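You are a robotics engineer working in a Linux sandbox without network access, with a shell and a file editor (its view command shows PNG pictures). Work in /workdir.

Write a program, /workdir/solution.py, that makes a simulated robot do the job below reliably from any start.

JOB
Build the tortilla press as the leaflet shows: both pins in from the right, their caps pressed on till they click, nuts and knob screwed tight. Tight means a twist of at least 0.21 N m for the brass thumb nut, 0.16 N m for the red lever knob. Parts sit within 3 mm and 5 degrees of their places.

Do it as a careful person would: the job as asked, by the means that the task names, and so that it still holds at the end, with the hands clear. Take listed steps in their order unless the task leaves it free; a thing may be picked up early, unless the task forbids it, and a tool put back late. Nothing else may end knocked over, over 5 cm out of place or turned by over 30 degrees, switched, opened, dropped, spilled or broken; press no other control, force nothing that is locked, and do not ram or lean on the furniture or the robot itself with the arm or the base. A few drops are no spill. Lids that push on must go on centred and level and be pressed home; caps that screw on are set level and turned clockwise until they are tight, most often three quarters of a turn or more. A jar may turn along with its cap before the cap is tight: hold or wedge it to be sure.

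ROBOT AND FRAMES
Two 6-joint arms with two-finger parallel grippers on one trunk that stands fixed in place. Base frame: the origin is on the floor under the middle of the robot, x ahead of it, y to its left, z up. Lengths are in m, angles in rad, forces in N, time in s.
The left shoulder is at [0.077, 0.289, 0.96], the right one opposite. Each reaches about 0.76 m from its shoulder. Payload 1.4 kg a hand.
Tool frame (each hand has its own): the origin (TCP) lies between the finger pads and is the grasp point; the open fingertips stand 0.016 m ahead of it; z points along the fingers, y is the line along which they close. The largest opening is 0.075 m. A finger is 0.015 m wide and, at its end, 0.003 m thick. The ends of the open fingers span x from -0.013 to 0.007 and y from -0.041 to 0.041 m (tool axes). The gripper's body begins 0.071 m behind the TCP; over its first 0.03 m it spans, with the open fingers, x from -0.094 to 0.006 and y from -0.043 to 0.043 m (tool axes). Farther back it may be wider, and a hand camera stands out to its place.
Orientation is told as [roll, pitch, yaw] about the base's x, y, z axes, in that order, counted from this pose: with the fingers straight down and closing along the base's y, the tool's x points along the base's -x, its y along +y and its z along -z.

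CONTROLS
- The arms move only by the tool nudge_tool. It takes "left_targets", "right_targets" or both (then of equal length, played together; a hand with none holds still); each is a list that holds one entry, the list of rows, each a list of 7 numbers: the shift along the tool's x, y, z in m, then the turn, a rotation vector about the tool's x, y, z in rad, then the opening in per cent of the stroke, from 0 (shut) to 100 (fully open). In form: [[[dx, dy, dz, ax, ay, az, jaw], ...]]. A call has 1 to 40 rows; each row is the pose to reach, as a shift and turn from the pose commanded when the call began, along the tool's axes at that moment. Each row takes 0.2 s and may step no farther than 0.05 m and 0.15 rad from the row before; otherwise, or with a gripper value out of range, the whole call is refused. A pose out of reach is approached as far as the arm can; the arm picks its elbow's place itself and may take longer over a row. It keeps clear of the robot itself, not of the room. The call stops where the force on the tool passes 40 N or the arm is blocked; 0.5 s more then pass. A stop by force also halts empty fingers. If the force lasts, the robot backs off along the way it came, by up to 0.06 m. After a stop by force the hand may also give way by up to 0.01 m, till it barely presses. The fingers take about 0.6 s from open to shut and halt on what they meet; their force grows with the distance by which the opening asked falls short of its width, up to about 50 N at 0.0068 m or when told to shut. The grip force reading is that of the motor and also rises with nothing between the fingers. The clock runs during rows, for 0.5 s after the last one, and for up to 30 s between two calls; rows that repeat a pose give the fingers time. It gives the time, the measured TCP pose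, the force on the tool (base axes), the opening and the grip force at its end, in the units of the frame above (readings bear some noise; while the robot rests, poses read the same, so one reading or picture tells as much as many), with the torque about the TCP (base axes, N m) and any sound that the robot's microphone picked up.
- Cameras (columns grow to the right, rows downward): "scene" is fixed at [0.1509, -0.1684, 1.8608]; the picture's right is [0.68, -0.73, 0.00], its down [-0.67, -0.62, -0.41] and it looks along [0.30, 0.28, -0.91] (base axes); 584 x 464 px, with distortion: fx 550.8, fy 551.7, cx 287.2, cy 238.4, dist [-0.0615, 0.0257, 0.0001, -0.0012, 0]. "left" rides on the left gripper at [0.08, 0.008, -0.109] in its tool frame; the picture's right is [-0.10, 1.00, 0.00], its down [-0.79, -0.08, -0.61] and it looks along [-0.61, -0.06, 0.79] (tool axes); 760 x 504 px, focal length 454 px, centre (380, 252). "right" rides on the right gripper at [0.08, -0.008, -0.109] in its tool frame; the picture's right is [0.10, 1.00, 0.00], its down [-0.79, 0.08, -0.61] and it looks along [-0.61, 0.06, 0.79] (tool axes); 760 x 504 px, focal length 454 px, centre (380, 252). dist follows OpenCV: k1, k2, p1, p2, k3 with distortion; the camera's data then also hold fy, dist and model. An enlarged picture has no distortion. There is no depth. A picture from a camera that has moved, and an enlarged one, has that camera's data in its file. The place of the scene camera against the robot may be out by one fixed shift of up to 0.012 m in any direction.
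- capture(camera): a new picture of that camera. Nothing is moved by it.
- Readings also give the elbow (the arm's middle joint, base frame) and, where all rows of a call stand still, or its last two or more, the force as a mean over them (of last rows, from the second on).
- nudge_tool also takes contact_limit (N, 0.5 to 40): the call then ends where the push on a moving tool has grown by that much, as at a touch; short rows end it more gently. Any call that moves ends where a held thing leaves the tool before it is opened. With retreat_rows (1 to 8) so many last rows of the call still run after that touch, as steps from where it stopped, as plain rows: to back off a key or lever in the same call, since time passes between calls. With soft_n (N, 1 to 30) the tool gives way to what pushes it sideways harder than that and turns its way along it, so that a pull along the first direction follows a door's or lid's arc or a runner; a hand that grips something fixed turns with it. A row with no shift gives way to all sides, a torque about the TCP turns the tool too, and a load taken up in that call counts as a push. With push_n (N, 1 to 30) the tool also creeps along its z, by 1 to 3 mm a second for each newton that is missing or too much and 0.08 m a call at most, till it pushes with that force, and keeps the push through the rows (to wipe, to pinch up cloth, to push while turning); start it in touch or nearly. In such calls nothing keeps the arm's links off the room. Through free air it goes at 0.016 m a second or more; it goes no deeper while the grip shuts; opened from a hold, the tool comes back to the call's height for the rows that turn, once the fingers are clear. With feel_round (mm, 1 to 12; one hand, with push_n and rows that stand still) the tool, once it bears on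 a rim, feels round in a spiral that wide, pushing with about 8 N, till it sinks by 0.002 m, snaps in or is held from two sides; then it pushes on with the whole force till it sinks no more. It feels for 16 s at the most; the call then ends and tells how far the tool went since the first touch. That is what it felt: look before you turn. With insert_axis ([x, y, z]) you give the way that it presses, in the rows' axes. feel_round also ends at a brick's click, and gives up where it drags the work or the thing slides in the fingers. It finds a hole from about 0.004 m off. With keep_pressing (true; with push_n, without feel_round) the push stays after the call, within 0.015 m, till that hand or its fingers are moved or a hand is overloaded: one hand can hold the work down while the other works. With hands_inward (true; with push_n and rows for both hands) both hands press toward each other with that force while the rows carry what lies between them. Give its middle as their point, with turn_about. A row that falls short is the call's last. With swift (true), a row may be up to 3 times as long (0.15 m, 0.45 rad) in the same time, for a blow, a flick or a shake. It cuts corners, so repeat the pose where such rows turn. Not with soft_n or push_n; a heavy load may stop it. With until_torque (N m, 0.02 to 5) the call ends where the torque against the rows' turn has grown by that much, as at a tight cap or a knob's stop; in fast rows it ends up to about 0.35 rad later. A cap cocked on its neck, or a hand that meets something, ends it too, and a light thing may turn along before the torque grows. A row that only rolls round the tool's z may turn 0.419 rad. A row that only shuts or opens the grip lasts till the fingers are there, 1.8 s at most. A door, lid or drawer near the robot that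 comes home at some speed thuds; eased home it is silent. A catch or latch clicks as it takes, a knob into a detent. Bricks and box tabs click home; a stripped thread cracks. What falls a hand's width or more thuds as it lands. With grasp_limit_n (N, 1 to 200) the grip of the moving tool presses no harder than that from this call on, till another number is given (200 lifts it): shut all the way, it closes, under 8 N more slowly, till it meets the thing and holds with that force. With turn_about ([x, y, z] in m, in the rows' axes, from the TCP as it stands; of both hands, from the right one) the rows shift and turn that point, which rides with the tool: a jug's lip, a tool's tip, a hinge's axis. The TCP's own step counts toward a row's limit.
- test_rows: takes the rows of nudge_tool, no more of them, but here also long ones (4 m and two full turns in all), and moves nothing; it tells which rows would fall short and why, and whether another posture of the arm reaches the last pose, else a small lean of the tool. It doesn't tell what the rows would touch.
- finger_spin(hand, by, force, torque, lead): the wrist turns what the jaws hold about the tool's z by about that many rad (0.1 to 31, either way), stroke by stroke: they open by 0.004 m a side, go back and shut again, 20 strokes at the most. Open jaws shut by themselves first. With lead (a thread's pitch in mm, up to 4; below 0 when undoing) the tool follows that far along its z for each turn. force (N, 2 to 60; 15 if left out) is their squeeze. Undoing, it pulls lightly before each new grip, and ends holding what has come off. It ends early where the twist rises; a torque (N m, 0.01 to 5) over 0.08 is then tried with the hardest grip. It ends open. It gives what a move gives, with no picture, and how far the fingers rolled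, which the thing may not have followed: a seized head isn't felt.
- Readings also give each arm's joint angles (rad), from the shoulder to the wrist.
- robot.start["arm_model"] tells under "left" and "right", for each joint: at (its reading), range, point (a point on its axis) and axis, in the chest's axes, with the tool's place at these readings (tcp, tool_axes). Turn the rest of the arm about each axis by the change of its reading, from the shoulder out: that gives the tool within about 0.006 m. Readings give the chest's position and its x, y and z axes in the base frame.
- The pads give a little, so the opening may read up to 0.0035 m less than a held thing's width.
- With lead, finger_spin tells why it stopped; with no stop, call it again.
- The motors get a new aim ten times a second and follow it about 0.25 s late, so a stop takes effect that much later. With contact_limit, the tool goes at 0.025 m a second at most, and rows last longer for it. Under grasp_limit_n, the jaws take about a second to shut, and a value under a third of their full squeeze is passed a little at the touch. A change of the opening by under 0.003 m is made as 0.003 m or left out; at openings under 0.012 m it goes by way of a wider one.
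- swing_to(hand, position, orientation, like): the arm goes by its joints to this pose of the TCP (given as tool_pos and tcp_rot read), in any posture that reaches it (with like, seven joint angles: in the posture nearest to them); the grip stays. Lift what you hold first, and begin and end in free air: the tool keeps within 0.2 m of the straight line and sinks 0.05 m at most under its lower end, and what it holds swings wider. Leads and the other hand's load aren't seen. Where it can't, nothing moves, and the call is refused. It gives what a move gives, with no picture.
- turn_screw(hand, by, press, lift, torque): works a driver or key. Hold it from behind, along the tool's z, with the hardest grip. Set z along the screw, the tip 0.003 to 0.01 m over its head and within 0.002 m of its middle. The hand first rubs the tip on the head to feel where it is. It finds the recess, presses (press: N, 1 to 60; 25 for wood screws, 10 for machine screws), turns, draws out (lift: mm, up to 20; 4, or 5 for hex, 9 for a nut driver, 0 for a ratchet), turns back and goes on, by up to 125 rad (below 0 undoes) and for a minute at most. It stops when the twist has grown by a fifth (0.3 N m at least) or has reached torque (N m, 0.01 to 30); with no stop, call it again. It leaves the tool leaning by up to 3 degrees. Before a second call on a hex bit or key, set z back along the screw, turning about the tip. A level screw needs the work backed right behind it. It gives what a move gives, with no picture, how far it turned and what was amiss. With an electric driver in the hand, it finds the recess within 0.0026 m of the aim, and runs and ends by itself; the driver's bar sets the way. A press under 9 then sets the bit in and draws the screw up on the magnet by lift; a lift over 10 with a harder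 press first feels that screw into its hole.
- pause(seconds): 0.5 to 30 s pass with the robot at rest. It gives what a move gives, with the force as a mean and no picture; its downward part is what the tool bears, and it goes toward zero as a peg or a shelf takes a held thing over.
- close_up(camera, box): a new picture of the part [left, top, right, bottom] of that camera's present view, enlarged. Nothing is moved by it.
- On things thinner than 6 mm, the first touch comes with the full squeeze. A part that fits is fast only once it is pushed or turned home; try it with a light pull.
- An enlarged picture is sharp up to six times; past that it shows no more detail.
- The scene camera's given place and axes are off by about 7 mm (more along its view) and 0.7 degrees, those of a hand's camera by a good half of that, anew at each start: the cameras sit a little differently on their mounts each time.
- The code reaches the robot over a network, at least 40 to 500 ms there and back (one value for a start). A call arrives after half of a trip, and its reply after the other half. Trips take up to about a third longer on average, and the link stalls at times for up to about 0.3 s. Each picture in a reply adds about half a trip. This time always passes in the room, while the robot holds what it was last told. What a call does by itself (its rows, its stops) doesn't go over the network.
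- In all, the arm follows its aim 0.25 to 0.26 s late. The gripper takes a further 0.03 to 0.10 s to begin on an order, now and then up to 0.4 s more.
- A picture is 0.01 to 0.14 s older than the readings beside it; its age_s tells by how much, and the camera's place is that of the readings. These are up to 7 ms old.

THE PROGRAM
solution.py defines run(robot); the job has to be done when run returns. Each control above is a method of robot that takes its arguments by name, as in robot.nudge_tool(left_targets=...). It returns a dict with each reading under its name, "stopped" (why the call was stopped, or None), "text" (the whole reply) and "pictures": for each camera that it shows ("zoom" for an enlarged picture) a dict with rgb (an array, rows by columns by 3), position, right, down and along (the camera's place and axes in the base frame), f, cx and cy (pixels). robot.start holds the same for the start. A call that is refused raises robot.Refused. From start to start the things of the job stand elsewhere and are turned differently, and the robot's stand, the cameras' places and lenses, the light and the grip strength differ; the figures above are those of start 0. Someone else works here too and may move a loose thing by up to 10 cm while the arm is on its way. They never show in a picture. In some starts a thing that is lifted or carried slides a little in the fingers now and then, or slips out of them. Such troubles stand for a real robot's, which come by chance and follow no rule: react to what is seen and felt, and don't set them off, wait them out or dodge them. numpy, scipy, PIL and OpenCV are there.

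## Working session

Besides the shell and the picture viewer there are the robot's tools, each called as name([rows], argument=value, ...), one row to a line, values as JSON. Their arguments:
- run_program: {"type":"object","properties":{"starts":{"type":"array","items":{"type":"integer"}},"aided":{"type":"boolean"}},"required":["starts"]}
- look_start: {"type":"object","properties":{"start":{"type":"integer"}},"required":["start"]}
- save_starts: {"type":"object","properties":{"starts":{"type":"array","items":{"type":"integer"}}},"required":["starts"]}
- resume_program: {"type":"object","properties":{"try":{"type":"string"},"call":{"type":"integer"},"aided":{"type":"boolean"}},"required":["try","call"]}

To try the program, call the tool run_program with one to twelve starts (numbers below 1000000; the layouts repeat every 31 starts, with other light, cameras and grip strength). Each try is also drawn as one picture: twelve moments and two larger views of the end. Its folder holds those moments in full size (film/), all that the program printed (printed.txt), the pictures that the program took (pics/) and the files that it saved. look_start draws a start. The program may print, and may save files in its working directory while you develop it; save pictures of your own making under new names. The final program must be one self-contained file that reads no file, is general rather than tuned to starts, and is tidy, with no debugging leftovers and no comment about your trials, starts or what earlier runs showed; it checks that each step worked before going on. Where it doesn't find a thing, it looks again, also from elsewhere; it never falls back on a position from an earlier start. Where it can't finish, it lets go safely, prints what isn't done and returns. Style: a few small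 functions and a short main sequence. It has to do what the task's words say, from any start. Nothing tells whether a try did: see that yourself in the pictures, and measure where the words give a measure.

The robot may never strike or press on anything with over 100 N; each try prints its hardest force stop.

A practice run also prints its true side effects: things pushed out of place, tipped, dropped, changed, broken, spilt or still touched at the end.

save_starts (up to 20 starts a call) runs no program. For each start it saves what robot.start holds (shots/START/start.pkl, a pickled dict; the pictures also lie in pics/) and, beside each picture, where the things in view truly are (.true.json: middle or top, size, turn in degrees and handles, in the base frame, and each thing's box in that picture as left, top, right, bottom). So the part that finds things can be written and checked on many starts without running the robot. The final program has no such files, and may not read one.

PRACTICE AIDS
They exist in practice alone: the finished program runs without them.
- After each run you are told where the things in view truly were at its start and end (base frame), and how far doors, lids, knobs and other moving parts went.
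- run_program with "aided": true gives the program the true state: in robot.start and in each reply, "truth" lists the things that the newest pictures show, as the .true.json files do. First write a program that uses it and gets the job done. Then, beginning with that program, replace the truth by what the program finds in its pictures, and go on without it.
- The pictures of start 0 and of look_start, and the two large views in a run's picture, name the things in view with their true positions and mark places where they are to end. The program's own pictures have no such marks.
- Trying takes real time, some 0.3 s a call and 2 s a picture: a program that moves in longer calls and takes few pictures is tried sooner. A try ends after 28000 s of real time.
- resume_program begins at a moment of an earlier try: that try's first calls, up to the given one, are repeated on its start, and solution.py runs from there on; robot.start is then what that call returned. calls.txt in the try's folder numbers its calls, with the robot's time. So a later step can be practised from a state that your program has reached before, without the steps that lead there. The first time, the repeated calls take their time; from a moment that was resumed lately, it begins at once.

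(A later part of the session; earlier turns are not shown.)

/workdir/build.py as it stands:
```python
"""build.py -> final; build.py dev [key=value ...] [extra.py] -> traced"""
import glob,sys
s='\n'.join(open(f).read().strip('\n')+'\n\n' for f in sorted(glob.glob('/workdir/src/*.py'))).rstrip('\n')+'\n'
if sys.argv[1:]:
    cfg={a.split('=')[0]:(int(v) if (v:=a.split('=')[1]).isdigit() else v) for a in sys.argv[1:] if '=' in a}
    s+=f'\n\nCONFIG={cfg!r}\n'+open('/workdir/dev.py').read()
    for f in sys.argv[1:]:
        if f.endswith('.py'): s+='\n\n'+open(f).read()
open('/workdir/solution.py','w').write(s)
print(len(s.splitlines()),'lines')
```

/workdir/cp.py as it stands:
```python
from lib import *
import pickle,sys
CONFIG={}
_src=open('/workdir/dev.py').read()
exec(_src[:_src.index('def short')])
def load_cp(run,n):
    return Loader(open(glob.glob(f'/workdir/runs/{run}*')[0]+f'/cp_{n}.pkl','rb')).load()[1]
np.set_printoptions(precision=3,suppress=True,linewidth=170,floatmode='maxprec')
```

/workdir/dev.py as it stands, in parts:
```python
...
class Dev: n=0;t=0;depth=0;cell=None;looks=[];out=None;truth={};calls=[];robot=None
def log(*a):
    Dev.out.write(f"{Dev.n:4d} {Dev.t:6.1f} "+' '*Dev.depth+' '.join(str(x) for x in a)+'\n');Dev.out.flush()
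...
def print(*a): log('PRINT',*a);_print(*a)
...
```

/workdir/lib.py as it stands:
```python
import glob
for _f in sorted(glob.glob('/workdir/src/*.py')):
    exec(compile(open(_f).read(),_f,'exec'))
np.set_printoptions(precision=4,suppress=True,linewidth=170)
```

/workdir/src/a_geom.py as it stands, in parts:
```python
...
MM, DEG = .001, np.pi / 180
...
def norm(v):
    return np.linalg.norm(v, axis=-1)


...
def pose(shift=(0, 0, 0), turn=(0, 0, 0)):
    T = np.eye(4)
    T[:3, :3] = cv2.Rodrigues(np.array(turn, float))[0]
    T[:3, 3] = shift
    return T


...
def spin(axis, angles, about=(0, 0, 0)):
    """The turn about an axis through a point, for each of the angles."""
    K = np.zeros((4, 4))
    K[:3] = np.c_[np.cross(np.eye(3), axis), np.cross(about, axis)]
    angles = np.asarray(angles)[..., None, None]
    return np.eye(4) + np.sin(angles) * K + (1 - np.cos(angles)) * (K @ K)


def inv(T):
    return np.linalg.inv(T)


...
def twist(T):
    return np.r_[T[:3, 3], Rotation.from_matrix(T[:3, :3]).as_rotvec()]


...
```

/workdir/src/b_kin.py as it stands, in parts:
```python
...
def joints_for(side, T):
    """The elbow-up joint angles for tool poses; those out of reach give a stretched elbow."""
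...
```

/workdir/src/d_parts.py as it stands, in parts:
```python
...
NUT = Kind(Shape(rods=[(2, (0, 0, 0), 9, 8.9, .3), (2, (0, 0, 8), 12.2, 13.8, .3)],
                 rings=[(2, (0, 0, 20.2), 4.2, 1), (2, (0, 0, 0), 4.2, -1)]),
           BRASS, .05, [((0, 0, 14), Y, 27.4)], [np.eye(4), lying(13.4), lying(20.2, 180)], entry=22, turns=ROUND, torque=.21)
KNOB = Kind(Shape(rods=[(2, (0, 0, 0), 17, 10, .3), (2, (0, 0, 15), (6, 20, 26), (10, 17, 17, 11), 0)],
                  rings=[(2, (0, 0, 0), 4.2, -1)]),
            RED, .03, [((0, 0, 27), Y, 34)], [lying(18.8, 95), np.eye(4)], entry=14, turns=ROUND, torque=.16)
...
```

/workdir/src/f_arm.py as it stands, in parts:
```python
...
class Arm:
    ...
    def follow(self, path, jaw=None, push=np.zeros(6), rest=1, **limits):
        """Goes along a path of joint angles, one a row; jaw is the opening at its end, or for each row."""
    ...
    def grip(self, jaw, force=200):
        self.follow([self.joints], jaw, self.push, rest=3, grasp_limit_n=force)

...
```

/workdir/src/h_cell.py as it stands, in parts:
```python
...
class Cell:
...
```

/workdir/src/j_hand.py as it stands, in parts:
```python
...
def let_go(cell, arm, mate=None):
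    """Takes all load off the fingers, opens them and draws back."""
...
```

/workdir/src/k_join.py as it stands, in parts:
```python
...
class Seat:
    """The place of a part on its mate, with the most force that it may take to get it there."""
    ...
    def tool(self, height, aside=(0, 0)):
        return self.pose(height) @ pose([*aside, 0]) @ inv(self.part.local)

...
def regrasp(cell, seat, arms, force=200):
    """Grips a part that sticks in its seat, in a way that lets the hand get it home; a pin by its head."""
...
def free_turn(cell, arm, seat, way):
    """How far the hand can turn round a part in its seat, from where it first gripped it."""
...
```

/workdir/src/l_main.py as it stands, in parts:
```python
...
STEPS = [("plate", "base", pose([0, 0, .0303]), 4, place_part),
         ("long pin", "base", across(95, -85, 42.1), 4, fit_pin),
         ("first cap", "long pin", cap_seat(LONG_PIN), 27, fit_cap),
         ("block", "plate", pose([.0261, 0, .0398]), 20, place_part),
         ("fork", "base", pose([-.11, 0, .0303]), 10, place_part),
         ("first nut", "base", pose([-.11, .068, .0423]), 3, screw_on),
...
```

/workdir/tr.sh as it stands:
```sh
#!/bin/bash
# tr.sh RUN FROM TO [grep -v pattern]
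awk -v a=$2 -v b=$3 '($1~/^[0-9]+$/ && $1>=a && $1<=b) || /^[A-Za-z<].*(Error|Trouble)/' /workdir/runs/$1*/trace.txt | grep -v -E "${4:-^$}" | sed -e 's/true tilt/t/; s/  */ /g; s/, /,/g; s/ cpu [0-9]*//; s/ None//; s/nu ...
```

```bash
cd /workdir; W=200 ./tr.sh 020 420 520 'see . (base|plate|long|block|fork|first cap)|NOT'
```

```text
 420 798.9 see r first nut n70 sh0.73 m0.54 [-0.1 0.1 -0.2] [-0.0 0.2 -0.0] err[-8.0 4.1 1.7] t 0 yaw -68.0
 421 800.7 . l 2 w26.0 g56.0 F[0.6,0.1,0.0] T[-0.02,0.03,0.01] 
 422 801.8 . l 2 w26.0 g56.5 F[-0.8,0.2,-0.4] T[0.02,0.0,0.03] 
 422 801.8 settled 0.6
 422 801.8 < align right offset [ 0.4 0.1 19.7] turn [-0.0 0.2 0.1]
 422 801.8 > peck left seat of first nut right
 423 801.8 see l first nut n61 sh0.75 m0.60 [ 0.0 0.0 -0.0] [ 0.0 -0.0 -0.0] err[-8.1 4.0 1.1] t 0 yaw -68.0
 424 801.8 see r first nut n70 sh0.72 m0.47 [-0.0 0.1 0.3] [ 0.1 0.0 -0.0] err[-8.2 4.0 1.1] t 0 yaw -68.0
 425 803.5 . l 2 w26.0 g56.0 F[-1.1,-0.7,0.4] T[-0.03,0.03,-0.01] 
 426 804.6 . l 2 w26.0 g55.8 F[1.1,1.0,-0.9] T[0.02,0.0,0.01] 
 427 805.6 . l 2 w26.0 g55.8 F[-1.6,0.2,-0.8] T[0.02,0.03,-0.01] 
 428 806.8 . l 2 w26.0 g56.1 F[-1.1,0.1,-0.9] T[-0.03,0.0,0.01] 
 428 806.8 settled 2.9
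 428 806.8 > drive left seat of first nut
 429 807.8 . l 2 w26.0 g56.6 F[1.1,0.2,-0.8] T[-0.02,0.01,-0.02] 
 430 808.9 . l 2 w26.0 g55.7 F[-0.5,0.5,-0.5] T[0.01,-0.02,0.02] 
 431 810.0 . l 2 w26.0 g56.2 F[0.1,0.8,0.7] T[-0.03,0.02,0.0] 
 432 811.1 . l 2 w26.0 g56.2 F[-0.8,0.0,0.1] T[-0.01,0.01,0.02] 
 433 812.2 . l 2 w26.0 g55.7 F[-0.1,-0.1,0.1] T[-0.01,0.01,0.01] 
 434 813.2 . l 2 w26.0 g55.9 F[-0.9,0.8,4.8] T[0.03,0.13,-0.02] 
 434 813.2 < drive True offset [0.0 0.4 0.1] turn [0.0 0.2 0.2]
 435 813.2 see l first nut n61 sh0.76 m0.56 [ 0.1 0.0 -0.1] [-0.0 0.1 -0.0] err[-8.5 4.7 1.5] t 0 yaw -68.0
 435 813.2 < peck True offset [-0.1 0.1 -0.0] turn [-0.0 0.3 0.2]
 435 813.2 > let_go left base
 436 814.7 . l 2 w26.0 g55.8 F[-0.5,1.2,4.2] T[0.11,0.1,0.0] 
 437 816.1 . l 4 {'grasp_limit_n': 200} w43.0 g0.2 F[1.23,-0.08,-0.33] T[0.01,0.01,-0.04] 
 438 817.8 . l 5 w43.0 g0.2 F[1.2,-0.9,-0.6] T[0.04,-0.05,0.0] 
 438 817.8 < place_part offset [-0.3 0.1 0.2] turn [-0.2 0.4 0.2]
 438 817.8 > regrasp seat of first nut [left,right] 9.964
 438 817.8 > take_hold left first nut 9.964
 438 817.8 > park right
 439 827.5 . r 40 w74.7 g0.0 F[0.0,0.4,-0.2] T[-0.02,0.0,0.02] 
 440 830.6 . r 12 w74.7 g0.2 F[0.1,-0.35,-0.37] T[-0.02,0.0,0.01] 
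 441 832.4 . l 5 w43.0 g0.0 F[-0.98,-0.05,-0.08] T[0.0,-0.02,-0.02] 
 442 832.4 see l first nut n84 sh0.74 m0.72 [-0.4 -0.1 0.6] [ 0.1 -0.8 -0.0] err[-8.7 4.1 2.2] t 0 yaw -68.0
 443 834.1 . l 3 w43.0 g0.1 F[-0.2,-0.1,1.2] T[-0.03,0.02,-0.01] 
 443 834.1 settled 0.5
 444 834.1 see l first nut n87 sh0.75 m0.61 [ 0.4 -0.2 -0.2] [-0.4 0.1 -0.0] err[-8.6 4.0 2.2] t 0 yaw -68.0
 445 835.5 . l 2 w43.0 g0.1 F[0.0,0.4,1.3] T[0.01,-0.01,-0.01] 
 446 836.6 . l 2 w43.0 g0.1 F[-0.9,0.9,0.6] T[-0.02,0.04,-0.02] 
 447 837.6 . l 2 w43.0 g0.1 F[0.8,0.5,-0.8] T[0.02,0.0,-0.03] 
 447 837.6 settled 0.8
 448 839.1 . l 4 {'grasp_limit_n': 9.963503649635037} w26.7 g9.2 F[-0.12,0.12,-0.08] T[0.02,-0.04,-0.02] 
 448 839.1 < regrasp left offset [-0.5 -0.1 8.6] turn [-0.6 -0.2 0.0]
 448 839.1 > stroke left seat of first nut 9.964
 449 845.1 . l 22 {'grasp_limit_n': 9.963503649635037} w26.9 g10.5 F[-2.04,-0.06,-0.03] T[-0.05,-0.03,0.04] 
 449 845.1 < stroke [1.44,0.03984] offset [-0.5 -0.1 8.6] turn [-0.6 -0.2 0.0]
 450 845.1 see l first nut n63 sh0.77 m0.62 [ 0.1 0.4 -0.3] [-0.1 0.0 0.0] err[-8.7 4.7 1.6] t 0 yaw -146.0
 450 845.1 > stroke left seat of first nut 9.964
 451 854.1 . l 33 {'grasp_limit_n': 9.963503649635037} w25.8 g11.2 F[-1.39,-0.42,-0.02] T[0.04,0.03,0.02] 
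 451 854.1 < stroke [1.52,0.02013] offset [0.0 0.3 8.1] turn [-0.1 0.0 0.0]
 451 854.1 > stroke left seat of first nut 9.964
 452 862.9 . l 34 {'grasp_limit_n': 9.963503649635037} w26.0 g11.9 F[0.37,-0.64,0.39] T[0.11,-0.02,0.03] 
 452 862.9 < stroke [1.52,0.03041] offset [ 0.0 -0.0 7.8] turn [ 0.0 -0.0 0.0]
 452 862.9 > stroke left seat of first nut 9.964
 453 871.4 . l 34 {'grasp_limit_n': 9.963503649635037} w26.0 g12.1 F[-1.44,0.29,-0.03] T[-0.04,0.0,0.04] 
 453 871.4 < stroke [1.52,0.03986] offset [ 0.0 -0.0 7.5] turn [ 0.0 -0.0 0.0]
 453 871.4 > stroke left seat of first nut 9.964
 454 880.0 . l 34 {'grasp_limit_n': 9.963503649635037} w26.7 g7.9 F[-1.92,-0.09,0.0] T[0.08,0.02,0.0] 
 454 880.0 < stroke [1.52,0.0002759] offset [ 0.0 -0.0 7.2] turn [ 0.0 -0.0 0.0]
 455 880.0 see l first nut n64 sh0.76 m0.69 [ 0.1 0.3 -0.3] [-0.1 0.0 -0.0] err[-8.6 4.7 1.2] t 0 yaw -136.0
 455 880.0 > stroke left seat of first nut 9.964
 456 889.0 . l 34 {'grasp_limit_n': 9.963503649635037} w26.9 g11.2 F[-0.47,0.05,0.13] T[-0.01,0.0,0.03] 
 456 889.0 < stroke [1.52,0.02996] offset [0.1 0.2 6.7] turn [-0.1 0.0 0.0]
 456 889.0 > stroke left seat of first nut 9.964
 457 897.5 . l 34 {'grasp_limit_n': 9.963503649635037} w27.1 g11.2 F[-1.43,-0.04,0.68] T[0.09,-0.02,0.06] 
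 457 897.5 < stroke [1.52,0.06034] offset [0.0 0.0 6.4] turn [ 0.0 -0.0 -0.0]
 457 897.5 > stroke left seat of first nut 9.964
 458 906.2 . l 34 {'grasp_limit_n': 9.963503649635037} w27.4 g7.5 F[-2.49,-0.38,0.3] T[0.04,0.01,0.03] 
 458 906.2 < stroke [1.52,0.03014] offset [-0.0 -0.0 6.1] turn [ 0.0 -0.0 -0.0]
 458 906.2 > stroke left seat of first nut 9.964
 459 914.5 . l 34 {'grasp_limit_n': 9.963503649635037} w27.6 g7.2 F[-1.09,-0.16,0.45] T[0.06,-0.03,0.03] 
 459 914.5 < stroke [1.52,0.03024] offset [0.0 0.0 5.8] turn [ 0.0 -0.0 -0.0]
 460 914.5 see l first nut n66 sh0.75 m0.70 [-0.0 0.2 -0.2] [-0.1 0.0 0.0] err[-8.5 4.7 0.8] t 0 yaw -124.0
 460 914.5 > stroke left seat of first nut 9.964
 461 923.2 . l 34 {'grasp_limit_n': 9.963503649635037} w27.6 g11.2 F[-1.64,-0.48,0.07] T[0.11,0.0,0.03] 
 461 923.2 < stroke [1.52,0.0304] offset [-0.0 0.2 5.3] turn [-0.0 0.0 -0.0]
 461 923.2 > stroke left seat of first nut 9.964
 462 932.0 . l 34 {'grasp_limit_n': 9.963503649635037} w27.6 g11.9 F[-1.76,0.91,0.31] T[-0.02,-0.01,0.04] 
 462 932.0 < stroke [1.52,0.03993] offset [0.0 0.0 5.0] turn [ 0.0 -0.0 -0.0]
 462 932.0 > stroke left seat of first nut 9.964
 463 940.5 . l 34 {'grasp_limit_n': 9.963503649635037} w27.4 g11.4 F[-0.88,-0.57,-0.13] T[0.06,0.06,0.05] 
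 463 940.5 < stroke [1.52,0.05018] offset [0.0 0.0 4.7] turn [ 0.0 -0.0 -0.0]
 463 940.5 > stroke left seat of first nut 9.964
 464 948.8 . l 34 {'grasp_limit_n': 9.963503649635037} w26.2 g7.0 F[-2.25,-0.36,-0.02] T[0.01,0.02,-0.03] 
 464 948.8 < stroke [1.52,-0.02998] offset [0.0 0.0 4.4] turn [ 0.0 -0.0 -0.0]
 465 948.8 see l first nut n63 sh0.77 m0.72 [ 0.0 0.2 -0.2] [-0.1 0.0 -0.0] err[-8.5 4.7 0.5] t 0 yaw -101.0
 465 948.8 > stroke left seat of first nut 9.964
 466 957.6 . l 34 {'grasp_limit_n': 9.963503649635037} w25.8 g13.6 F[-0.38,-0.19,2.02] T[0.12,0.03,0.09] 
 466 957.6 < stroke [1.52,0.09042] offset [0.0 0.2 3.9] turn [-0.0 0.0 0.0]
 466 957.6 > stroke left seat of first nut 9.964
 467 966.3 . l 34 {'grasp_limit_n': 9.963503649635037} w26.0 g12.0 F[-1.56,-0.11,0.45] T[0.13,-0.03,0.03] 
 467 966.3 < stroke [1.52,0.03049] offset [0.0 0.0 3.6] turn [0.0 0.0 0.0]
 467 966.3 > stroke left seat of first nut 9.964
 468 974.9 . l 34 {'grasp_limit_n': 9.963503649635037} w26.0 g12.3 F[-1.15,0.46,1.03] T[0.0,0.01,0.02] 
 468 974.9 < stroke [1.52,0.01999] offset [0.0 0.0 3.3] turn [0.0 0.0 0.0]
 468 974.9 > stroke left seat of first nut 9.964
 469 983.6 . l 34 {'grasp_limit_n': 9.963503649635037} w26.5 g11.3 F[-2.29,-0.57,0.0] T[0.08,-0.02,0.05] 
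 469 983.6 < stroke [1.52,0.0503] offset [0.0 0.0 3.0] turn [0.0 0.0 0.0]
 470 983.6 see l first nut n64 sh0.77 m0.69 [ 0.1 0.2 -0.1] [-0.0 0.0 0.0] err[-8.5 3.8 1.1] t 0 yaw -92.0
 470 983.6 > stroke left seat of first nut 9.964
 471 992.6 . l 34 {'grasp_limit_n': 9.963503649635037} w26.7 g11.4 F[-2.13,-0.34,-0.08] T[0.01,-0.04,0.09] 
 471 992.6 < stroke [1.52,0.09006] offset [0.1 0.1 2.6] turn [-0.0 0.0 0.0]
 471 992.6 > stroke left seat of first nut 9.964
 472 1001.2 . l 34 {'grasp_limit_n': 9.963503649635037} w27.1 g7.8 F[-2.67,0.1,0.12] T[-0.05,0.02,0.02] 
 472 1001.2 < stroke [1.52,0.01981] offset [0.0 0.0 2.3] turn [-0.0 0.0 0.0]
 472 1001.2 > stroke left seat of first nut 9.964
 473 1009.8 . l 34 {'grasp_limit_n': 9.963503649635037} w27.4 g7.2 F[-1.33,0.6,0.87] T[-0.09,0.0,0.04] 
 473 1009.8 < stroke [1.52,0.03967] offset [-0.0 -0.0 2.0] turn [-0.0 0.0 0.0]
 473 1009.8 > stroke left seat of first nut 9.964
 474 1018.2 . l 34 {'grasp_limit_n': 9.963503649635037} w27.6 g6.8 F[-2.3,0.02,0.1] T[0.01,-0.03,0.06] 
 474 1018.2 < stroke [1.52,0.06005] offset [ 0.0 -0.0 1.7] turn [-0.0 0.0 0.0]
 475 1018.2 see l first nut n66 sh0.78 m0.74 [0.1 0.2 0.1] [-0.0 0.0 0.0] err[-8.4 3.8 0.9] t 0 yaw -80.0
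 475 1018.2 > stroke left seat of first nut 9.964
 476 1027.3 . l 34 {'grasp_limit_n': 9.963503649635037} w27.6 g12.1 F[-2.29,0.04,-0.01] T[0.07,0.04,0.03] 
 476 1027.3 < stroke [1.52,0.03024] offset [0.1 0.1 1.4] turn [-0.0 0.0 0.0]
 476 1027.3 > stroke left seat of first nut 9.964
 477 1036.1 . l 34 {'grasp_limit_n': 9.963503649635037} w27.6 g11.8 F[-1.52,0.07,0.43] T[0.05,0.02,0.06] 
 477 1036.1 < stroke [1.52,0.06017] offset [0.0 0.0 1.1] turn [0.0 0.0 0.0]
 477 1036.1 > stroke left seat of first nut 12.45
 478 1044.8 . l 34 {'grasp_limit_n': 12.454379562043796} w27.4 g14.4 F[-1.63,0.23,0.34] T[-0.01,0.01,0.04] 
 478 1044.8 < stroke [1.52,0.03996] offset [0.0 0.0 0.8] turn [0.0 0.0 0.0]
 478 1044.8 > stroke left seat of first nut 15.57
 479 1053.4 . l 34 {'grasp_limit_n': 15.567974452554745} w26.5 g13.0 F[-1.41,0.54,0.12] T[-0.04,0.06,-0.06] 
 479 1053.4 < stroke [1.52,-0.06018] offset [ 0.0 -0.0 0.5] turn [0.0 0.0 0.0]
 480 1053.4 see l first nut n64 sh0.77 m0.71 [0.2 0.1 0.0] [-0.0 0.1 0.0] err[-8.3 4.0 0.7] t 0 yaw -59.0
 480 1053.4 > stroke left seat of first nut 19.46
 481 1062.4 . l 34 {'grasp_limit_n': 19.45996806569343} w26.9 g22.3 F[0.61,2.53,2.69] T[-0.05,-0.05,0.19] 
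 481 1062.4 < stroke [1.52,0.1898] offset [0.2 0.0 0.2] turn [-0.0 0.0 0.0]
 481 1062.4 > stroke left seat of first nut 24.32
 482 1070.8 . l 34 {'grasp_limit_n': 24.32496008211679} w25.5 g21.3 F[3.43,2.22,5.85] T[-0.04,0.02,0.07] 
 482 1070.8 < stroke [1.52,0.06984] offset [0.0 0.0 0.0] turn [-0.0 -0.0 0.0]
 482 1070.8 > stroke left seat of first nut 30.41
 483 1079.2 . l 34 {'grasp_limit_n': 30.406200102645986} w6.0 g17.5 F[5.88,3.96,15.69] T[0.0,-0.44,-0.17] 
 483 1079.2 < stroke TROUBLE the fingers have lost the first nut
 483 1079.2 < screw_on TROUBLE the fingers have lost the first nut
 483 1079.2 PRINT first nut: the fingers have lost the first nut
 483 1079.2 > free_hands seat of first nut
 483 1079.2 > let_go left base
 484 1080.5 . l 2 w0.0 g43.4 F[0.9,-0.7,1.9] T[0.05,-0.04,0.01] STOP stopped in row 2 (left hand): the held thing left the tool; the commanded pose is now the measured one stopped in row 2 (left hand)
 484 1080.5 < let_go TROUBLE the left arm was stopped
 484 1080.5 < free_hands TROUBLE the left arm was stopped
 484 1080.5 PRINT first nut: the left arm was stopped
 484 1080.5 > free_hands seat of first nut
 484 1080.5 > let_go left base
 485 1081.6 . l 2 w0.0 g43.4 F[0.4,0.4,-0.1] T[0.01,0.03,0.03] 
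 486 1083.1 . l 4 {'grasp_limit_n': 200} w43.7 g0.1 F[-0.25,0.21,0.73] T[0.02,-0.01,-0.03] 
 487 1084.8 . l 5 w43.9 g0.1 F[0.3,0.5,-0.7] T[-0.02,-0.01,-0.01] 
 487 1084.8 < free_hands offset [0.0 0.0 0.0] turn [-0.0 -0.0 0.0]
 487 1084.8 > locate base
 487 1084.8 > inspect base
 487 1084.8 > park right
 488 1086.0 . swing l w43.9 g0.0 F[-0.2,0.2,0.1] T[0.04,-0.04,0.01] 
 489 1090.3 . l 18 w43.9 g0.2 F[1.76,-0.26,0.7] T[0.03,0.0,0.0] 
 491 1099.0 . l 36 w43.9 g0.0 F[0.11,0.16,0.05] T[0.0,0.02,0.02] 
 492 1099.0 < inspect True
 492 1099.0 > locate first nut
 492 1099.0 > inspect first nut
 492 1099.0 > park right
 493 1105.5 . l 24 w43.9 g0.1 F[1.08,0.39,-0.1] T[0.01,0.03,-0.01] 
 494 1105.5 see l first nut n95 sh0.77 m0.67 [ 0.5 -0.0 0.4] [0.1 0.0 0.0] err[-8.2 4.0 0.6] t 0 yaw -122.0
 495 1111.8 . l 22 w43.9 g0.1 F[-0.78,-0.49,0.46] T[-0.01,-0.06,0.02] 
 496 1111.8 see l first nut n91 sh0.76 m0.58 [-0.1 0.3 -0.3] [ 0.0 -0.1 -0.0] err[-8.3 4.0 0.6] t 0 yaw -122.0
 496 1111.8 < inspect True
 496 1111.8 > screw_on seat of first nut
 496 1111.8 > regrasp seat of first nut [left,right] 9.964
 496 1111.8 > take_hold left first nut 9.964
 496 1111.8 > park right
 497 1117.2 . l 17 w43.9 g0.1 F[1.08,0.05,-0.16] T[-0.02,0.02,0.0] 
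 498 1117.2 see l first nut n83 sh0.75 m0.65 [0.1 0.2 0.2] [-0.0 -0.0 0.0] err[-8.4 4.2 0.7] t 0 yaw -122.0
 499 1118.8 . l 3 w43.9 g0.0 F[-1.3,1.2,0.4] T[0.01,0.08,-0.01] 
 499 1118.8 settled 1.3
 500 1118.8 see l first nut n87 sh0.76 m0.60 [-0.0 0.1 -0.1] [-0.0 -0.0 0.0] err[-8.5 4.1 0.8] t 0 yaw -122.0
 501 1120.3 . l 2 w43.9 g0.0 F[0.9,-0.3,0.1] T[-0.01,0.05,0.0] 
 502 1121.4 . l 2 w43.9 g0.0 F[0.1,0.8,0.6] T[-0.01,0.0,0.02] 
 502 1121.4 settled 1.2
 503 1122.9 . l 4 {'grasp_limit_n': 9.963503649635037} w27.6 g7.7 F[0.57,1.03,2.05] T[-0.06,0.09,0.1] 
 503 1122.9 < regrasp left offset [0.2 0.0 0.2] turn [ 0.1 -0.1 0.0]
 503 1122.9 > stroke left seat of first nut 9.964
 504 1128.6 . l 22 {'grasp_limit_n': 9.963503649635037} w25.8 g6.0 F[4.0,2.59,7.45] T[-0.04,0.04,0.06] 
 504 1128.6 < stroke [1.52,0.05983] offset [0.2 0.0 0.2] turn [ 0.1 -0.1 0.0]
 505 1128.6 see l first nut n79 sh0.77 m0.73 [ 0.1 0.1 -0.0] [-0.0 0.0 0.0] err[-8.7 3.9 0.5] t 0 yaw -122.0
 505 1128.6 > stroke left seat of first nut 12.45
 506 1137.8 . l 34 {'grasp_limit_n': 12.454379562043796} w24.6 g8.3 F[4.28,2.71,9.11] T[-0.03,0.01,0.03] 
 506 1137.8 < stroke [1.52,0.02987] offset [ 0.0 0.0 -0.0] turn [-0.0 0.0 -0.0]
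 506 1137.8 > stroke left seat of first nut 15.57
 507 1146.4 . l 34 {'grasp_limit_n': 15.567974452554745} w25.3 g12.1 F[-0.19,8.64,12.25] T[-0.17,-1.41,1.85] 
 507 1146.4 < stroke [1.52,1.85] offset [-0.0 0.0 -0.0] turn [-0.0 -0.0 -0.0]
 507 1146.4 > stroke left seat of first nut 15.57
 508 1155.0 . l 34 {'grasp_limit_n': 15.567974452554745} w26.0 g17.0 F[0.41,8.84,10.08] T[-0.4,-0.83,1.56] 
 508 1155.0 < stroke [1.52,1.558] offset [-0.0 0.0 -0.0] turn [-0.0 -0.0 -0.0]
 508 1155.0 > let_go left
 509 1156.3 . l 3 w26.0 g17.2 F[-4.1,2.8,3.6] T[-0.25,-1.1,0.41] 
 510 1157.8 . l 4 {'grasp_limit_n': 200} w43.0 g0.0 F[-1.67,0.85,0.58] T[0.03,0.0,0.03] 
 511 1159.5 . l 5 w43.0 g0.0 F[-0.2,0.4,-1.5] T[0.03,-0.02,0.01] 
 511 1159.5 < screw_on offset [-0.0 0.0 -0.0] turn [-0.0 -0.0 -0.0]
 511 1159.5 > verify seat of first nut
 511 1159.5 > inspect first nut
 511 1159.5 > park right
 512 1163.7 . l 14 w43.0 g0.1 F[-0.35,-0.33,0.56] T[0.03,0.02,0.02] 
 513 1163.7 see l first nut n95 sh0.74 m0.64 [0.1 0.1 0.3] [-0.0 -0.1 0.0] err[-9.7 4.8 0.6] t 0 yaw -127.0
 514 1170.3 . l 22 w43.0 g0.0 F[1.38,0.31,0.02] T[-0.02,0.01,-0.02] 
 515 1170.3 see l first nut n91 sh0.78 m0.68 [0.1 0.0 0.0] [ 0.0 -0.0 -0.0] err[-9.7 4.9 0.7] t 0 yaw -127.0
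 515 1170.3 < inspect True
 515 1170.3 < verify offset [0.1 0.0 0.1] turn [-0.0 -0.0 -0.0]
 515 1170.3 < do_step offset [0.1 0.0 0.1] turn [-0.0 -0.0 -0.0]
 515 1170.3 == checkpoint do_step
 515 1170.3 > do_step seat of second nut
 515 1170.3 > screw_on seat of second nut
 515 1170.3 > place_part seat of second nut
 515 1170.3 > make_room second nut
 515 1170.3 > fetch second nut [station(left),station(right)]
 515 1170.3 > locate second nut
 515 1170.3 > inspect second nut
 515 1170.3 > park left
 516 1180.1 . l 23 w43.0 g0.1 F[1.07,0.6,0.83] T[-0.01,-0.01,0.02] 
 517 1181.5 . swing r w74.7 g0.0 F[-0.6,-0.4,-0.6] T[-0.03,0.0,-0.01] 
 518 1190.2 . r 40 w74.7 g0.0 F[0.51,0.43,0.19] T[-0.01,0.02,-0.05] 
 519 1190.2 see r second nut n100 sh0.76 m0.72 [-4.8 -4.1 -1.9] [-0.7 -0.4 -0.0] err[-1.4 6.1 1.5] t 0 yaw -147.0
 520 1198.4 . r 31 w74.7 g0.0 F[0.07,-0.15,-0.1] T[-0.02,0.01,0.02] 
```

```bash
cd /workdir; ls runs/020_start4 | grep -v '^p[0-9]' | head -30; cat exp_a.py; cat > /tmp/g.py <<'E'
from cp import *
for K in (NUT,KNOB):
    for i,g in enumerate(K.grasps):
        z=g.tool[:3,2]; print(i, round(np.degrees(np.arccos(-z[2]))), 'x.z',round(g.tool[2,0],2), (g.tool[:3,3]*1e3).round(1), round(g.cost,2), end=' | ' if i%2==0 else '\n')
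    print()
E
cp /tmp/g.py g_.py; python g_.py | cut -c1-130 | head -90
```

```text
calls.pkl
calls.txt
cp_392.pkl
cp_515.pkl
cp_768.pkl
film
film.png
looks.pkl
pics
printed.txt
solution.py
trace.txt
_survey0=Cell.__init__
def init2(self,robot):
    _survey0(self,robot);a=self.arms[0];a.command=tool_pose('left',a.q);a.adrift=True
    for a in self.arms: a.grasp=None
Cell.__init__=init2
0 15 x.z 0.26 [ 3.9  0.  28.5] 1.79 | 1 15 x.z 0.26 [ 2.8  0.  24.6] 0.7
2 15 x.z 0.26 [ 2.1  0.  21.7] 0.38 | 3 15 x.z 0.26 [ 1.   0.  17.9] 0.22
4 15 x.z 0.26 [ 0.  0. 14.] 0.16 | 5 15 x.z -0.26 [ 3.9  0.  28.5] 1.79
6 15 x.z -0.26 [ 2.8  0.  24.6] 0.7 | 7 15 x.z -0.26 [ 2.1  0.  21.7] 0.38
8 15 x.z -0.26 [ 1.   0.  17.9] 0.22 | 9 15 x.z -0.26 [ 0.  0. 14.] 0.16
10 30 x.z 0.5 [ 7.5  0.  27. ] 1.79 | 11 30 x.z 0.5 [ 5.5  0.  23.5] 0.7
12 30 x.z 0.5 [ 4.   0.  20.9] 0.38 | 13 30 x.z 0.5 [ 2.   0.  17.5] 0.22
14 30 x.z 0.5 [ 0.  0. 14.] 0.16 | 15 30 x.z -0.5 [ 7.5  0.  27. ] 1.79
16 30 x.z -0.5 [ 5.5  0.  23.5] 0.7 | 17 30 x.z -0.5 [ 4.   0.  20.9] 0.38
18 30 x.z -0.5 [ 2.   0.  17.5] 0.22 | 19 30 x.z -0.5 [ 0.  0. 14.] 0.16
20 45 x.z 0.71 [10.6  0.  24.6] 1.79 | 21 45 x.z 0.71 [ 7.8  0.  21.8] 0.68
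22 45 x.z 0.71 [ 5.7  0.  19.7] 0.38 | 23 45 x.z 0.71 [ 2.8  0.  16.8] 0.22
24 45 x.z 0.71 [ 0.  0. 14.] 0.16 | 25 45 x.z -0.71 [10.6  0.  24.6] 1.79
26 45 x.z -0.71 [ 7.8  0.  21.8] 0.68 | 27 45 x.z -0.71 [ 5.7  0.  19.7] 0.38
28 45 x.z -0.71 [ 2.8  0.  16.8] 0.22 | 29 45 x.z -0.71 [ 0.  0. 14.] 0.16
30 60 x.z 0.87 [13.   0.  21.5] 1.79 | 31 60 x.z 0.87 [ 9.5  0.  19.5] 0.67
32 60 x.z 0.87 [ 6.9  0.  18. ] 0.38 | 33 60 x.z 0.87 [ 3.5  0.  16. ] 0.22
34 60 x.z 0.87 [ 0.  0. 14.] 0.16 | 35 60 x.z -0.87 [13.   0.  21.5] 1.79
36 60 x.z -0.87 [ 9.5  0.  19.5] 0.67 | 37 60 x.z -0.87 [ 6.9  0.  18. ] 0.38
38 60 x.z -0.87 [ 3.5  0.  16. ] 0.22 | 39 60 x.z -0.87 [ 0.  0. 14.] 0.16
40 75 x.z 0.97 [14.5  0.  17.9] 2.22 | 41 75 x.z 0.97 [10.6  0.  16.8] 0.68
42 75 x.z 0.97 [ 7.7  0.  16.1] 0.39 | 43 75 x.z 0.97 [ 3.9  0.  15. ] 0.23
44 75 x.z 0.97 [ 0.  0. 14.] 0.17 | 45 75 x.z -0.97 [14.5  0.  17.9] 1.98
46 75 x.z -0.97 [10.6  0.  16.8] 0.67 | 47 75 x.z -0.97 [ 7.7  0.  16.1] 0.38
48 75 x.z -0.97 [ 3.9  0.  15. ] 0.22 | 49 75 x.z -0.97 [ 0.  0. 14.] 0.16
50 90 x.z 1.0 [11.  0. 14.] 0.68 | 51 90 x.z 1.0 [ 8.  0. 14.] 0.39
52 90 x.z 1.0 [ 4.  0. 14.] 0.23 | 53 90 x.z 1.0 [ 0.  0. 14.] 0.17
54 90 x.z -1.0 [11.  0. 14.] 0.67 | 55 90 x.z -1.0 [ 8.  0. 14.] 0.38
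56 90 x.z -1.0 [ 4.  0. 14.] 0.22 | 57 90 x.z -1.0 [ 0.  0. 14.] 0.16
58 105 x.z 0.97 [14.5  0.  10.1] 2.22 | 59 105 x.z 0.97 [10.6  0.  11.2] 0.68
60 105 x.z 0.97 [ 7.7  0.  11.9] 0.39 | 61 105 x.z 0.97 [ 3.9  0.  13. ] 0.23
62 105 x.z 0.97 [ 0.  0. 14.] 0.17 | 63 105 x.z -0.97 [14.5  0.  10.1] 2.22
64 105 x.z -0.97 [10.6  0.  11.2] 0.67 | 65 105 x.z -0.97 [ 7.7  0.  11.9] 0.38
66 105 x.z -0.97 [ 3.9  0.  13. ] 0.22 | 67 105 x.z -0.97 [ 0.  0. 14.] 0.16
68 120 x.z 0.87 [13.   0.   6.5] 1.98 | 69 120 x.z 0.87 [9.5 0.  8.5] 0.68
70 120 x.z 0.87 [ 6.9  0.  10. ] 0.38 | 71 120 x.z 0.87 [ 3.5  0.  12. ] 0.22
72 120 x.z 0.87 [ 0.  0. 14.] 0.16 | 73 120 x.z -0.87 [13.   0.   6.5] 1.98
74 120 x.z -0.87 [9.5 0.  8.5] 0.68 | 75 120 x.z -0.87 [ 6.9  0.  10. ] 0.38
76 120 x.z -0.87 [ 3.5  0.  12. ] 0.22 | 77 120 x.z -0.87 [ 0.  0. 14.] 0.16
78 135 x.z 0.71 [10.6  0.   3.4] 1.86 | 79 135 x.z 0.71 [7.8 0.  6.2] 0.7
80 135 x.z 0.71 [5.7 0.  8.3] 0.38 | 81 135 x.z 0.71 [ 2.8  0.  11.2] 0.22
82 135 x.z 0.71 [ 0.  0. 14.] 0.16 | 83 135 x.z -0.71 [10.6  0.   3.4] 1.86
84 135 x.z -0.71 [7.8 0.  6.2] 0.7 | 85 135 x.z -0.71 [5.7 0.  8.3] 0.38
86 135 x.z -0.71 [ 2.8  0.  11.2] 0.22 | 87 135 x.z -0.71 [ 0.  0. 14.] 0.16

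0 15 x.z 0.26 [ 3.9  0.  41.5] 1.74 | 1 15 x.z 0.26 [ 2.8  0.  37.6] 0.71
2 15 x.z 0.26 [ 2.1  0.  34.7] 0.39 | 3 15 x.z 0.26 [ 1.   0.  30.9] 0.22
4 15 x.z 0.26 [ 0.  0. 27.] 0.16 | 5 15 x.z -0.26 [ 3.9  0.  41.5] 1.74
6 15 x.z -0.26 [ 2.8  0.  37.6] 0.71 | 7 15 x.z -0.26 [ 2.1  0.  34.7] 0.39
8 15 x.z -0.26 [ 1.   0.  30.9] 0.22 | 9 15 x.z -0.26 [ 0.  0. 27.] 0.16
10 30 x.z 0.5 [ 7.5  0.  40. ] 1.74 | 11 30 x.z 0.5 [ 5.5  0.  36.5] 0.71
12 30 x.z 0.5 [ 4.   0.  33.9] 0.39 | 13 30 x.z 0.5 [ 2.   0.  30.5] 0.22
14 30 x.z 0.5 [ 0.  0. 27.] 0.16 | 15 30 x.z -0.5 [ 7.5  0.  40. ] 1.74
16 30 x.z -0.5 [ 5.5  0.  36.5] 0.71 | 17 30 x.z -0.5 [ 4.   0.  33.9] 0.39
18 30 x.z -0.5 [ 2.   0.  30.5] 0.22 | 19 30 x.z -0.5 [ 0.  0. 27.] 0.16
20 45 x.z 0.71 [10.6  0.  37.6] 1.86 | 21 45 x.z 0.71 [ 7.8  0.  34.8] 0.73
22 45 x.z 0.71 [ 5.7  0.  32.7] 0.4 | 23 45 x.z 0.71 [ 2.8  0.  29.8] 0.24
24 45 x.z 0.71 [ 0.  0. 27.] 0.18 | 25 45 x.z -0.71 [10.6  0.  37.6] 1.74
26 45 x.z -0.71 [ 7.8  0.  34.8] 0.7 | 27 45 x.z -0.71 [ 5.7  0.  32.7] 0.38
28 45 x.z -0.71 [ 2.8  0.  29.8] 0.22 | 29 45 x.z -0.71 [ 0.  0. 27.] 0.16
30 60 x.z 0.87 [13.   0.  34.5] 2.04 | 31 60 x.z 0.87 [ 9.5  0.  32.5] 0.73
32 60 x.z 0.87 [ 6.9  0.  31. ] 0.41 | 33 60 x.z 0.87 [ 3.5  0.  29. ] 0.25
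34 60 x.z 0.87 [ 0.  0. 27.] 0.19 | 35 60 x.z -0.87 [13.   0.  34.5] 1.77
36 60 x.z -0.87 [ 9.5  0.  32.5] 0.69 | 37 60 x.z -0.87 [ 6.9  0.  31. ] 0.39
38 60 x.z -0.87 [ 3.5  0.  29. ] 0.22 | 39 60 x.z -0.87 [ 0.  0. 27.] 0.16
40 75 x.z 0.97 [10.6  0.  29.8] 0.73 | 41 75 x.z 0.97 [ 7.7  0.  29.1] 0.43
42 75 x.z 0.97 [ 3.9  0.  28. ] 0.26 | 43 75 x.z 0.97 [ 0.  0. 27.] 0.2
44 75 x.z -0.97 [14.5  0.  30.9] 2.22 | 45 75 x.z -0.97 [10.6  0.  29.8] 0.69
46 75 x.z -0.97 [ 7.7  0.  29.1] 0.4 | 47 75 x.z -0.97 [ 3.9  0.  28. ] 0.23
48 75 x.z -0.97 [ 0.  0. 27.] 0.17 | 49 90 x.z 1.0 [11.  0. 27.] 0.72
50 90 x.z 1.0 [ 8.  0. 27.] 0.43 | 51 90 x.z 1.0 [ 4.  0. 27.] 0.26
52 90 x.z 1.0 [ 0.  0. 27.] 0.2 | 53 90 x.z -1.0 [11.  0. 27.] 0.71
54 90 x.z -1.0 [ 8.  0. 27.] 0.4 | 55 90 x.z -1.0 [ 4.  0. 27.] 0.23
56 90 x.z -1.0 [ 0.  0. 27.] 0.17 | 57 105 x.z 0.97 [14.5  0.  23.1] 2.22
58 105 x.z 0.97 [10.6  0.  24.2] 0.72 | 59 105 x.z 0.97 [ 7.7  0.  24.9] 0.43
60 105 x.z 0.97 [ 3.9  0.  26. ] 0.26 | 61 105 x.z 0.97 [ 0.  0. 27.] 0.2
62 105 x.z -0.97 [10.6  0.  24.2] 0.73 | 63 105 x.z -0.97 [ 7.7  0.  24.9] 0.4
64 105 x.z -0.97 [ 3.9  0.  26. ] 0.23 | 65 105 x.z -0.97 [ 0.  0. 27.] 0.17
66 120 x.z 0.87 [13.   0.  19.5] 1.93 | 67 120 x.z 0.87 [ 9.5  0.  21.5] 0.72
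68 120 x.z 0.87 [ 6.9  0.  23. ] 0.41 | 69 120 x.z 0.87 [ 3.5  0.  25. ] 0.25
70 120 x.z 0.87 [ 0.  0. 27.] 0.19 | 71 120 x.z -0.87 [13.   0.  19.5] 2.04
72 120 x.z -0.87 [ 9.5  0.  21.5] 0.73 | 73 120 x.z -0.87 [ 6.9  0.  23. ] 0.4
74 120 x.z -0.87 [ 3.5  0.  25. ] 0.22 | 75 120 x.z -0.87 [ 0.  0. 27.] 0.16
76 135 x.z 0.71 [10.6  0.  16.4] 1.86 | 77 135 x.z 0.71 [ 7.8  0.  19.2] 0.73
78 135 x.z 0.71 [ 5.7  0.  21.3] 0.4 | 79 135 x.z 0.71 [ 2.8  0.  24.2] 0.24
80 135 x.z 0.71 [ 0.  0. 27.] 0.18 | 81 135 x.z -0.71 [10.6  0.  16.4] 1.86
82 135 x.z -0.71 [ 7.8  0.  19.2] 0.73 | 83 135 x.z -0.71 [ 5.7  0.  21.3] 0.4
84 135 x.z -0.71 [ 2.8  0.  24.2] 0.22 | 85 135 x.z -0.71 [ 0.  0. 27.] 0.16
```

```bash
cd /workdir; cat > exp_b.py <<'E'
def experiment(robot):
    cell=Cell(robot);part=cell.parts['first nut']
    name,mate,local,force,_=STEPS[5];seat=Seat(part,cell.parts[mate],local,force)
    arm=regrasp(cell,seat,cell.arms,200)
    log('grasp',arm.grasp.tool[:3].round(3).tolist(),'free',free_turn(cell,arm,seat,1),free_turn(cell,arm,seat,-1))
    def at(a): return joints_for(arm.side,part.pose@spin(Z,a)@arm.grasp.tool)
    def note(tag,a):
        robot.capture(camera=arm.side);t=[t for t in Dev.truth if t['name']=='brass thumb nut'];t=min(t,key=lambda t:norm(part.middle-t['centre']))
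        b=[t for t in Dev.truth if t['name']=='press base']
        d=twist(inv(part.pose)@arm.pose@inv(arm.grasp.tool))
        log('NOTE',tag,f'cmd {a/DEG:.1f} hand {d[5]/DEG:.1f} off {d[:3]*1e3} T {arm.torque@seat.pose()[:3,2]:.2f} F {arm.reply[arm.side+"_contact_force"]} w {arm.width*1e3:.1f} g {arm.reply[arm.side+"_gripper_force"]} yaw',t['yaw'],'base',b and b[0]['yaw'])
    def refit():
        arm.grip(arm.grasp.width+.008)
    a=0;note('start',a)
    # go to the middle of the stroke with open fingers
    arm.grip(arm.grasp.width+.008);a=-.9;arm.follow(at(np.linspace(0,a,10)));arm.grip(0);note('regrip',a)
    for k in range(14):
        a+=.02;arm.follow([at(a)],rest=3);note('undo',a)
    arm.follow(at(np.linspace(a,a+.5,6)),rest=3);a+=.5;note('undone',a)
    arm.grip(arm.grasp.width+.008);arm.grip(0);note('regrip',a)
    for k in range(45):
        a-=.03;arm.follow([at(a)],rest=3);note('tighten',a)
        if arm.torque@seat.pose()[:3,2]>.6 or arm.width<.02: break
    let_go(cell,arm)
E
python build.py dev cp=020_start4/cp_515.pkl exp_b.py
```

```text
1931 lines
```

resume_program(try="020_start4", call=515, aided=true)

```text
start 4: the program ran to its end; ended at 1298 s after 137 calls; force stops 0; side effects: none; picture: runs/021_start4/film.png
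truly, at the start (base frame, m): press base middle [0.449, 0.118, 0.772], turned -94.0 degrees; pressing plate middle [0.494, 0.352, 0.774], turned -91.0 degrees; pressure block middle [0.336, 0.36, 0.759], turned 8.0 degrees; lever fork middle [0.587, -0.125, 0.795], turned -90.0 degrees; press lever middle [0.454, 0.493, 0.768], turned -91.0 degrees; long pin middle [0.465, -0.131, 0.764], turned 0.0 degrees; short pin middle [0.405, -0.071, 0.764], turned 0.0 degrees; red pin cap middle [0.404, -0.16, 0.757], turned 180.0 degrees; red pin cap middle [0.404, -0.215, 0.757], turned 180.0 degrees; brass thumb nut middle [0.306, -0.034, 0.758], turned -144.0 degrees; brass thumb nut middle [0.331, -0.094, 0.758], turned -147.0 degrees; red lever knob middle [0.327, -0.205, 0.765], turned 45.0 degrees; blue prep board middle [0.451, 0.398, 0.744], turned -91.0 degrees; black prep board middle [0.45, -0.13, 0.752], turned -90.0 degrees
truly, at the end (base frame, m): press base middle [0.445, 0.112, 0.772], turned -98.0 degrees; pressing plate middle [0.466, 0.108, 0.796], turned -98.0 degrees; pressure block middle [0.479, 0.107, 0.821], turned -98.0 degrees; lever fork middle [0.344, 0.126, 0.817], turned -98.0 degrees; press lever middle [0.454, 0.493, 0.768], turned -91.0 degrees; long pin middle [0.547, 0.097, 0.781], turned 172.0 degrees; short pin middle [0.405, -0.071, 0.764], turned 0.0 degrees; red pin cap middle [0.404, -0.16, 0.757], turned 180.0 degrees; brass thumb nut middle [0.354, 0.194, 0.792], turned -141.0 degrees; brass thumb nut middle [0.331, -0.094, 0.758], turned -147.0 degrees; red lever knob middle [0.325, -0.203, 0.765], turned 104.0 degrees; blue prep board middle [0.451, 0.398, 0.744], turned -91.0 degrees; black prep board middle [0.45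, -0.13, 0.752], turned -90.0 degrees; press leaflet middle [0.749, 0.159, 0.873], turned -95.0 degrees; red peg middle [0.36, -0.715, 0.748], turned -6.0 degrees; green peg middle [0.365, -0.77, 0.748], turned 5.0 degrees
calls 652 time 1298.3 cpu 3
```

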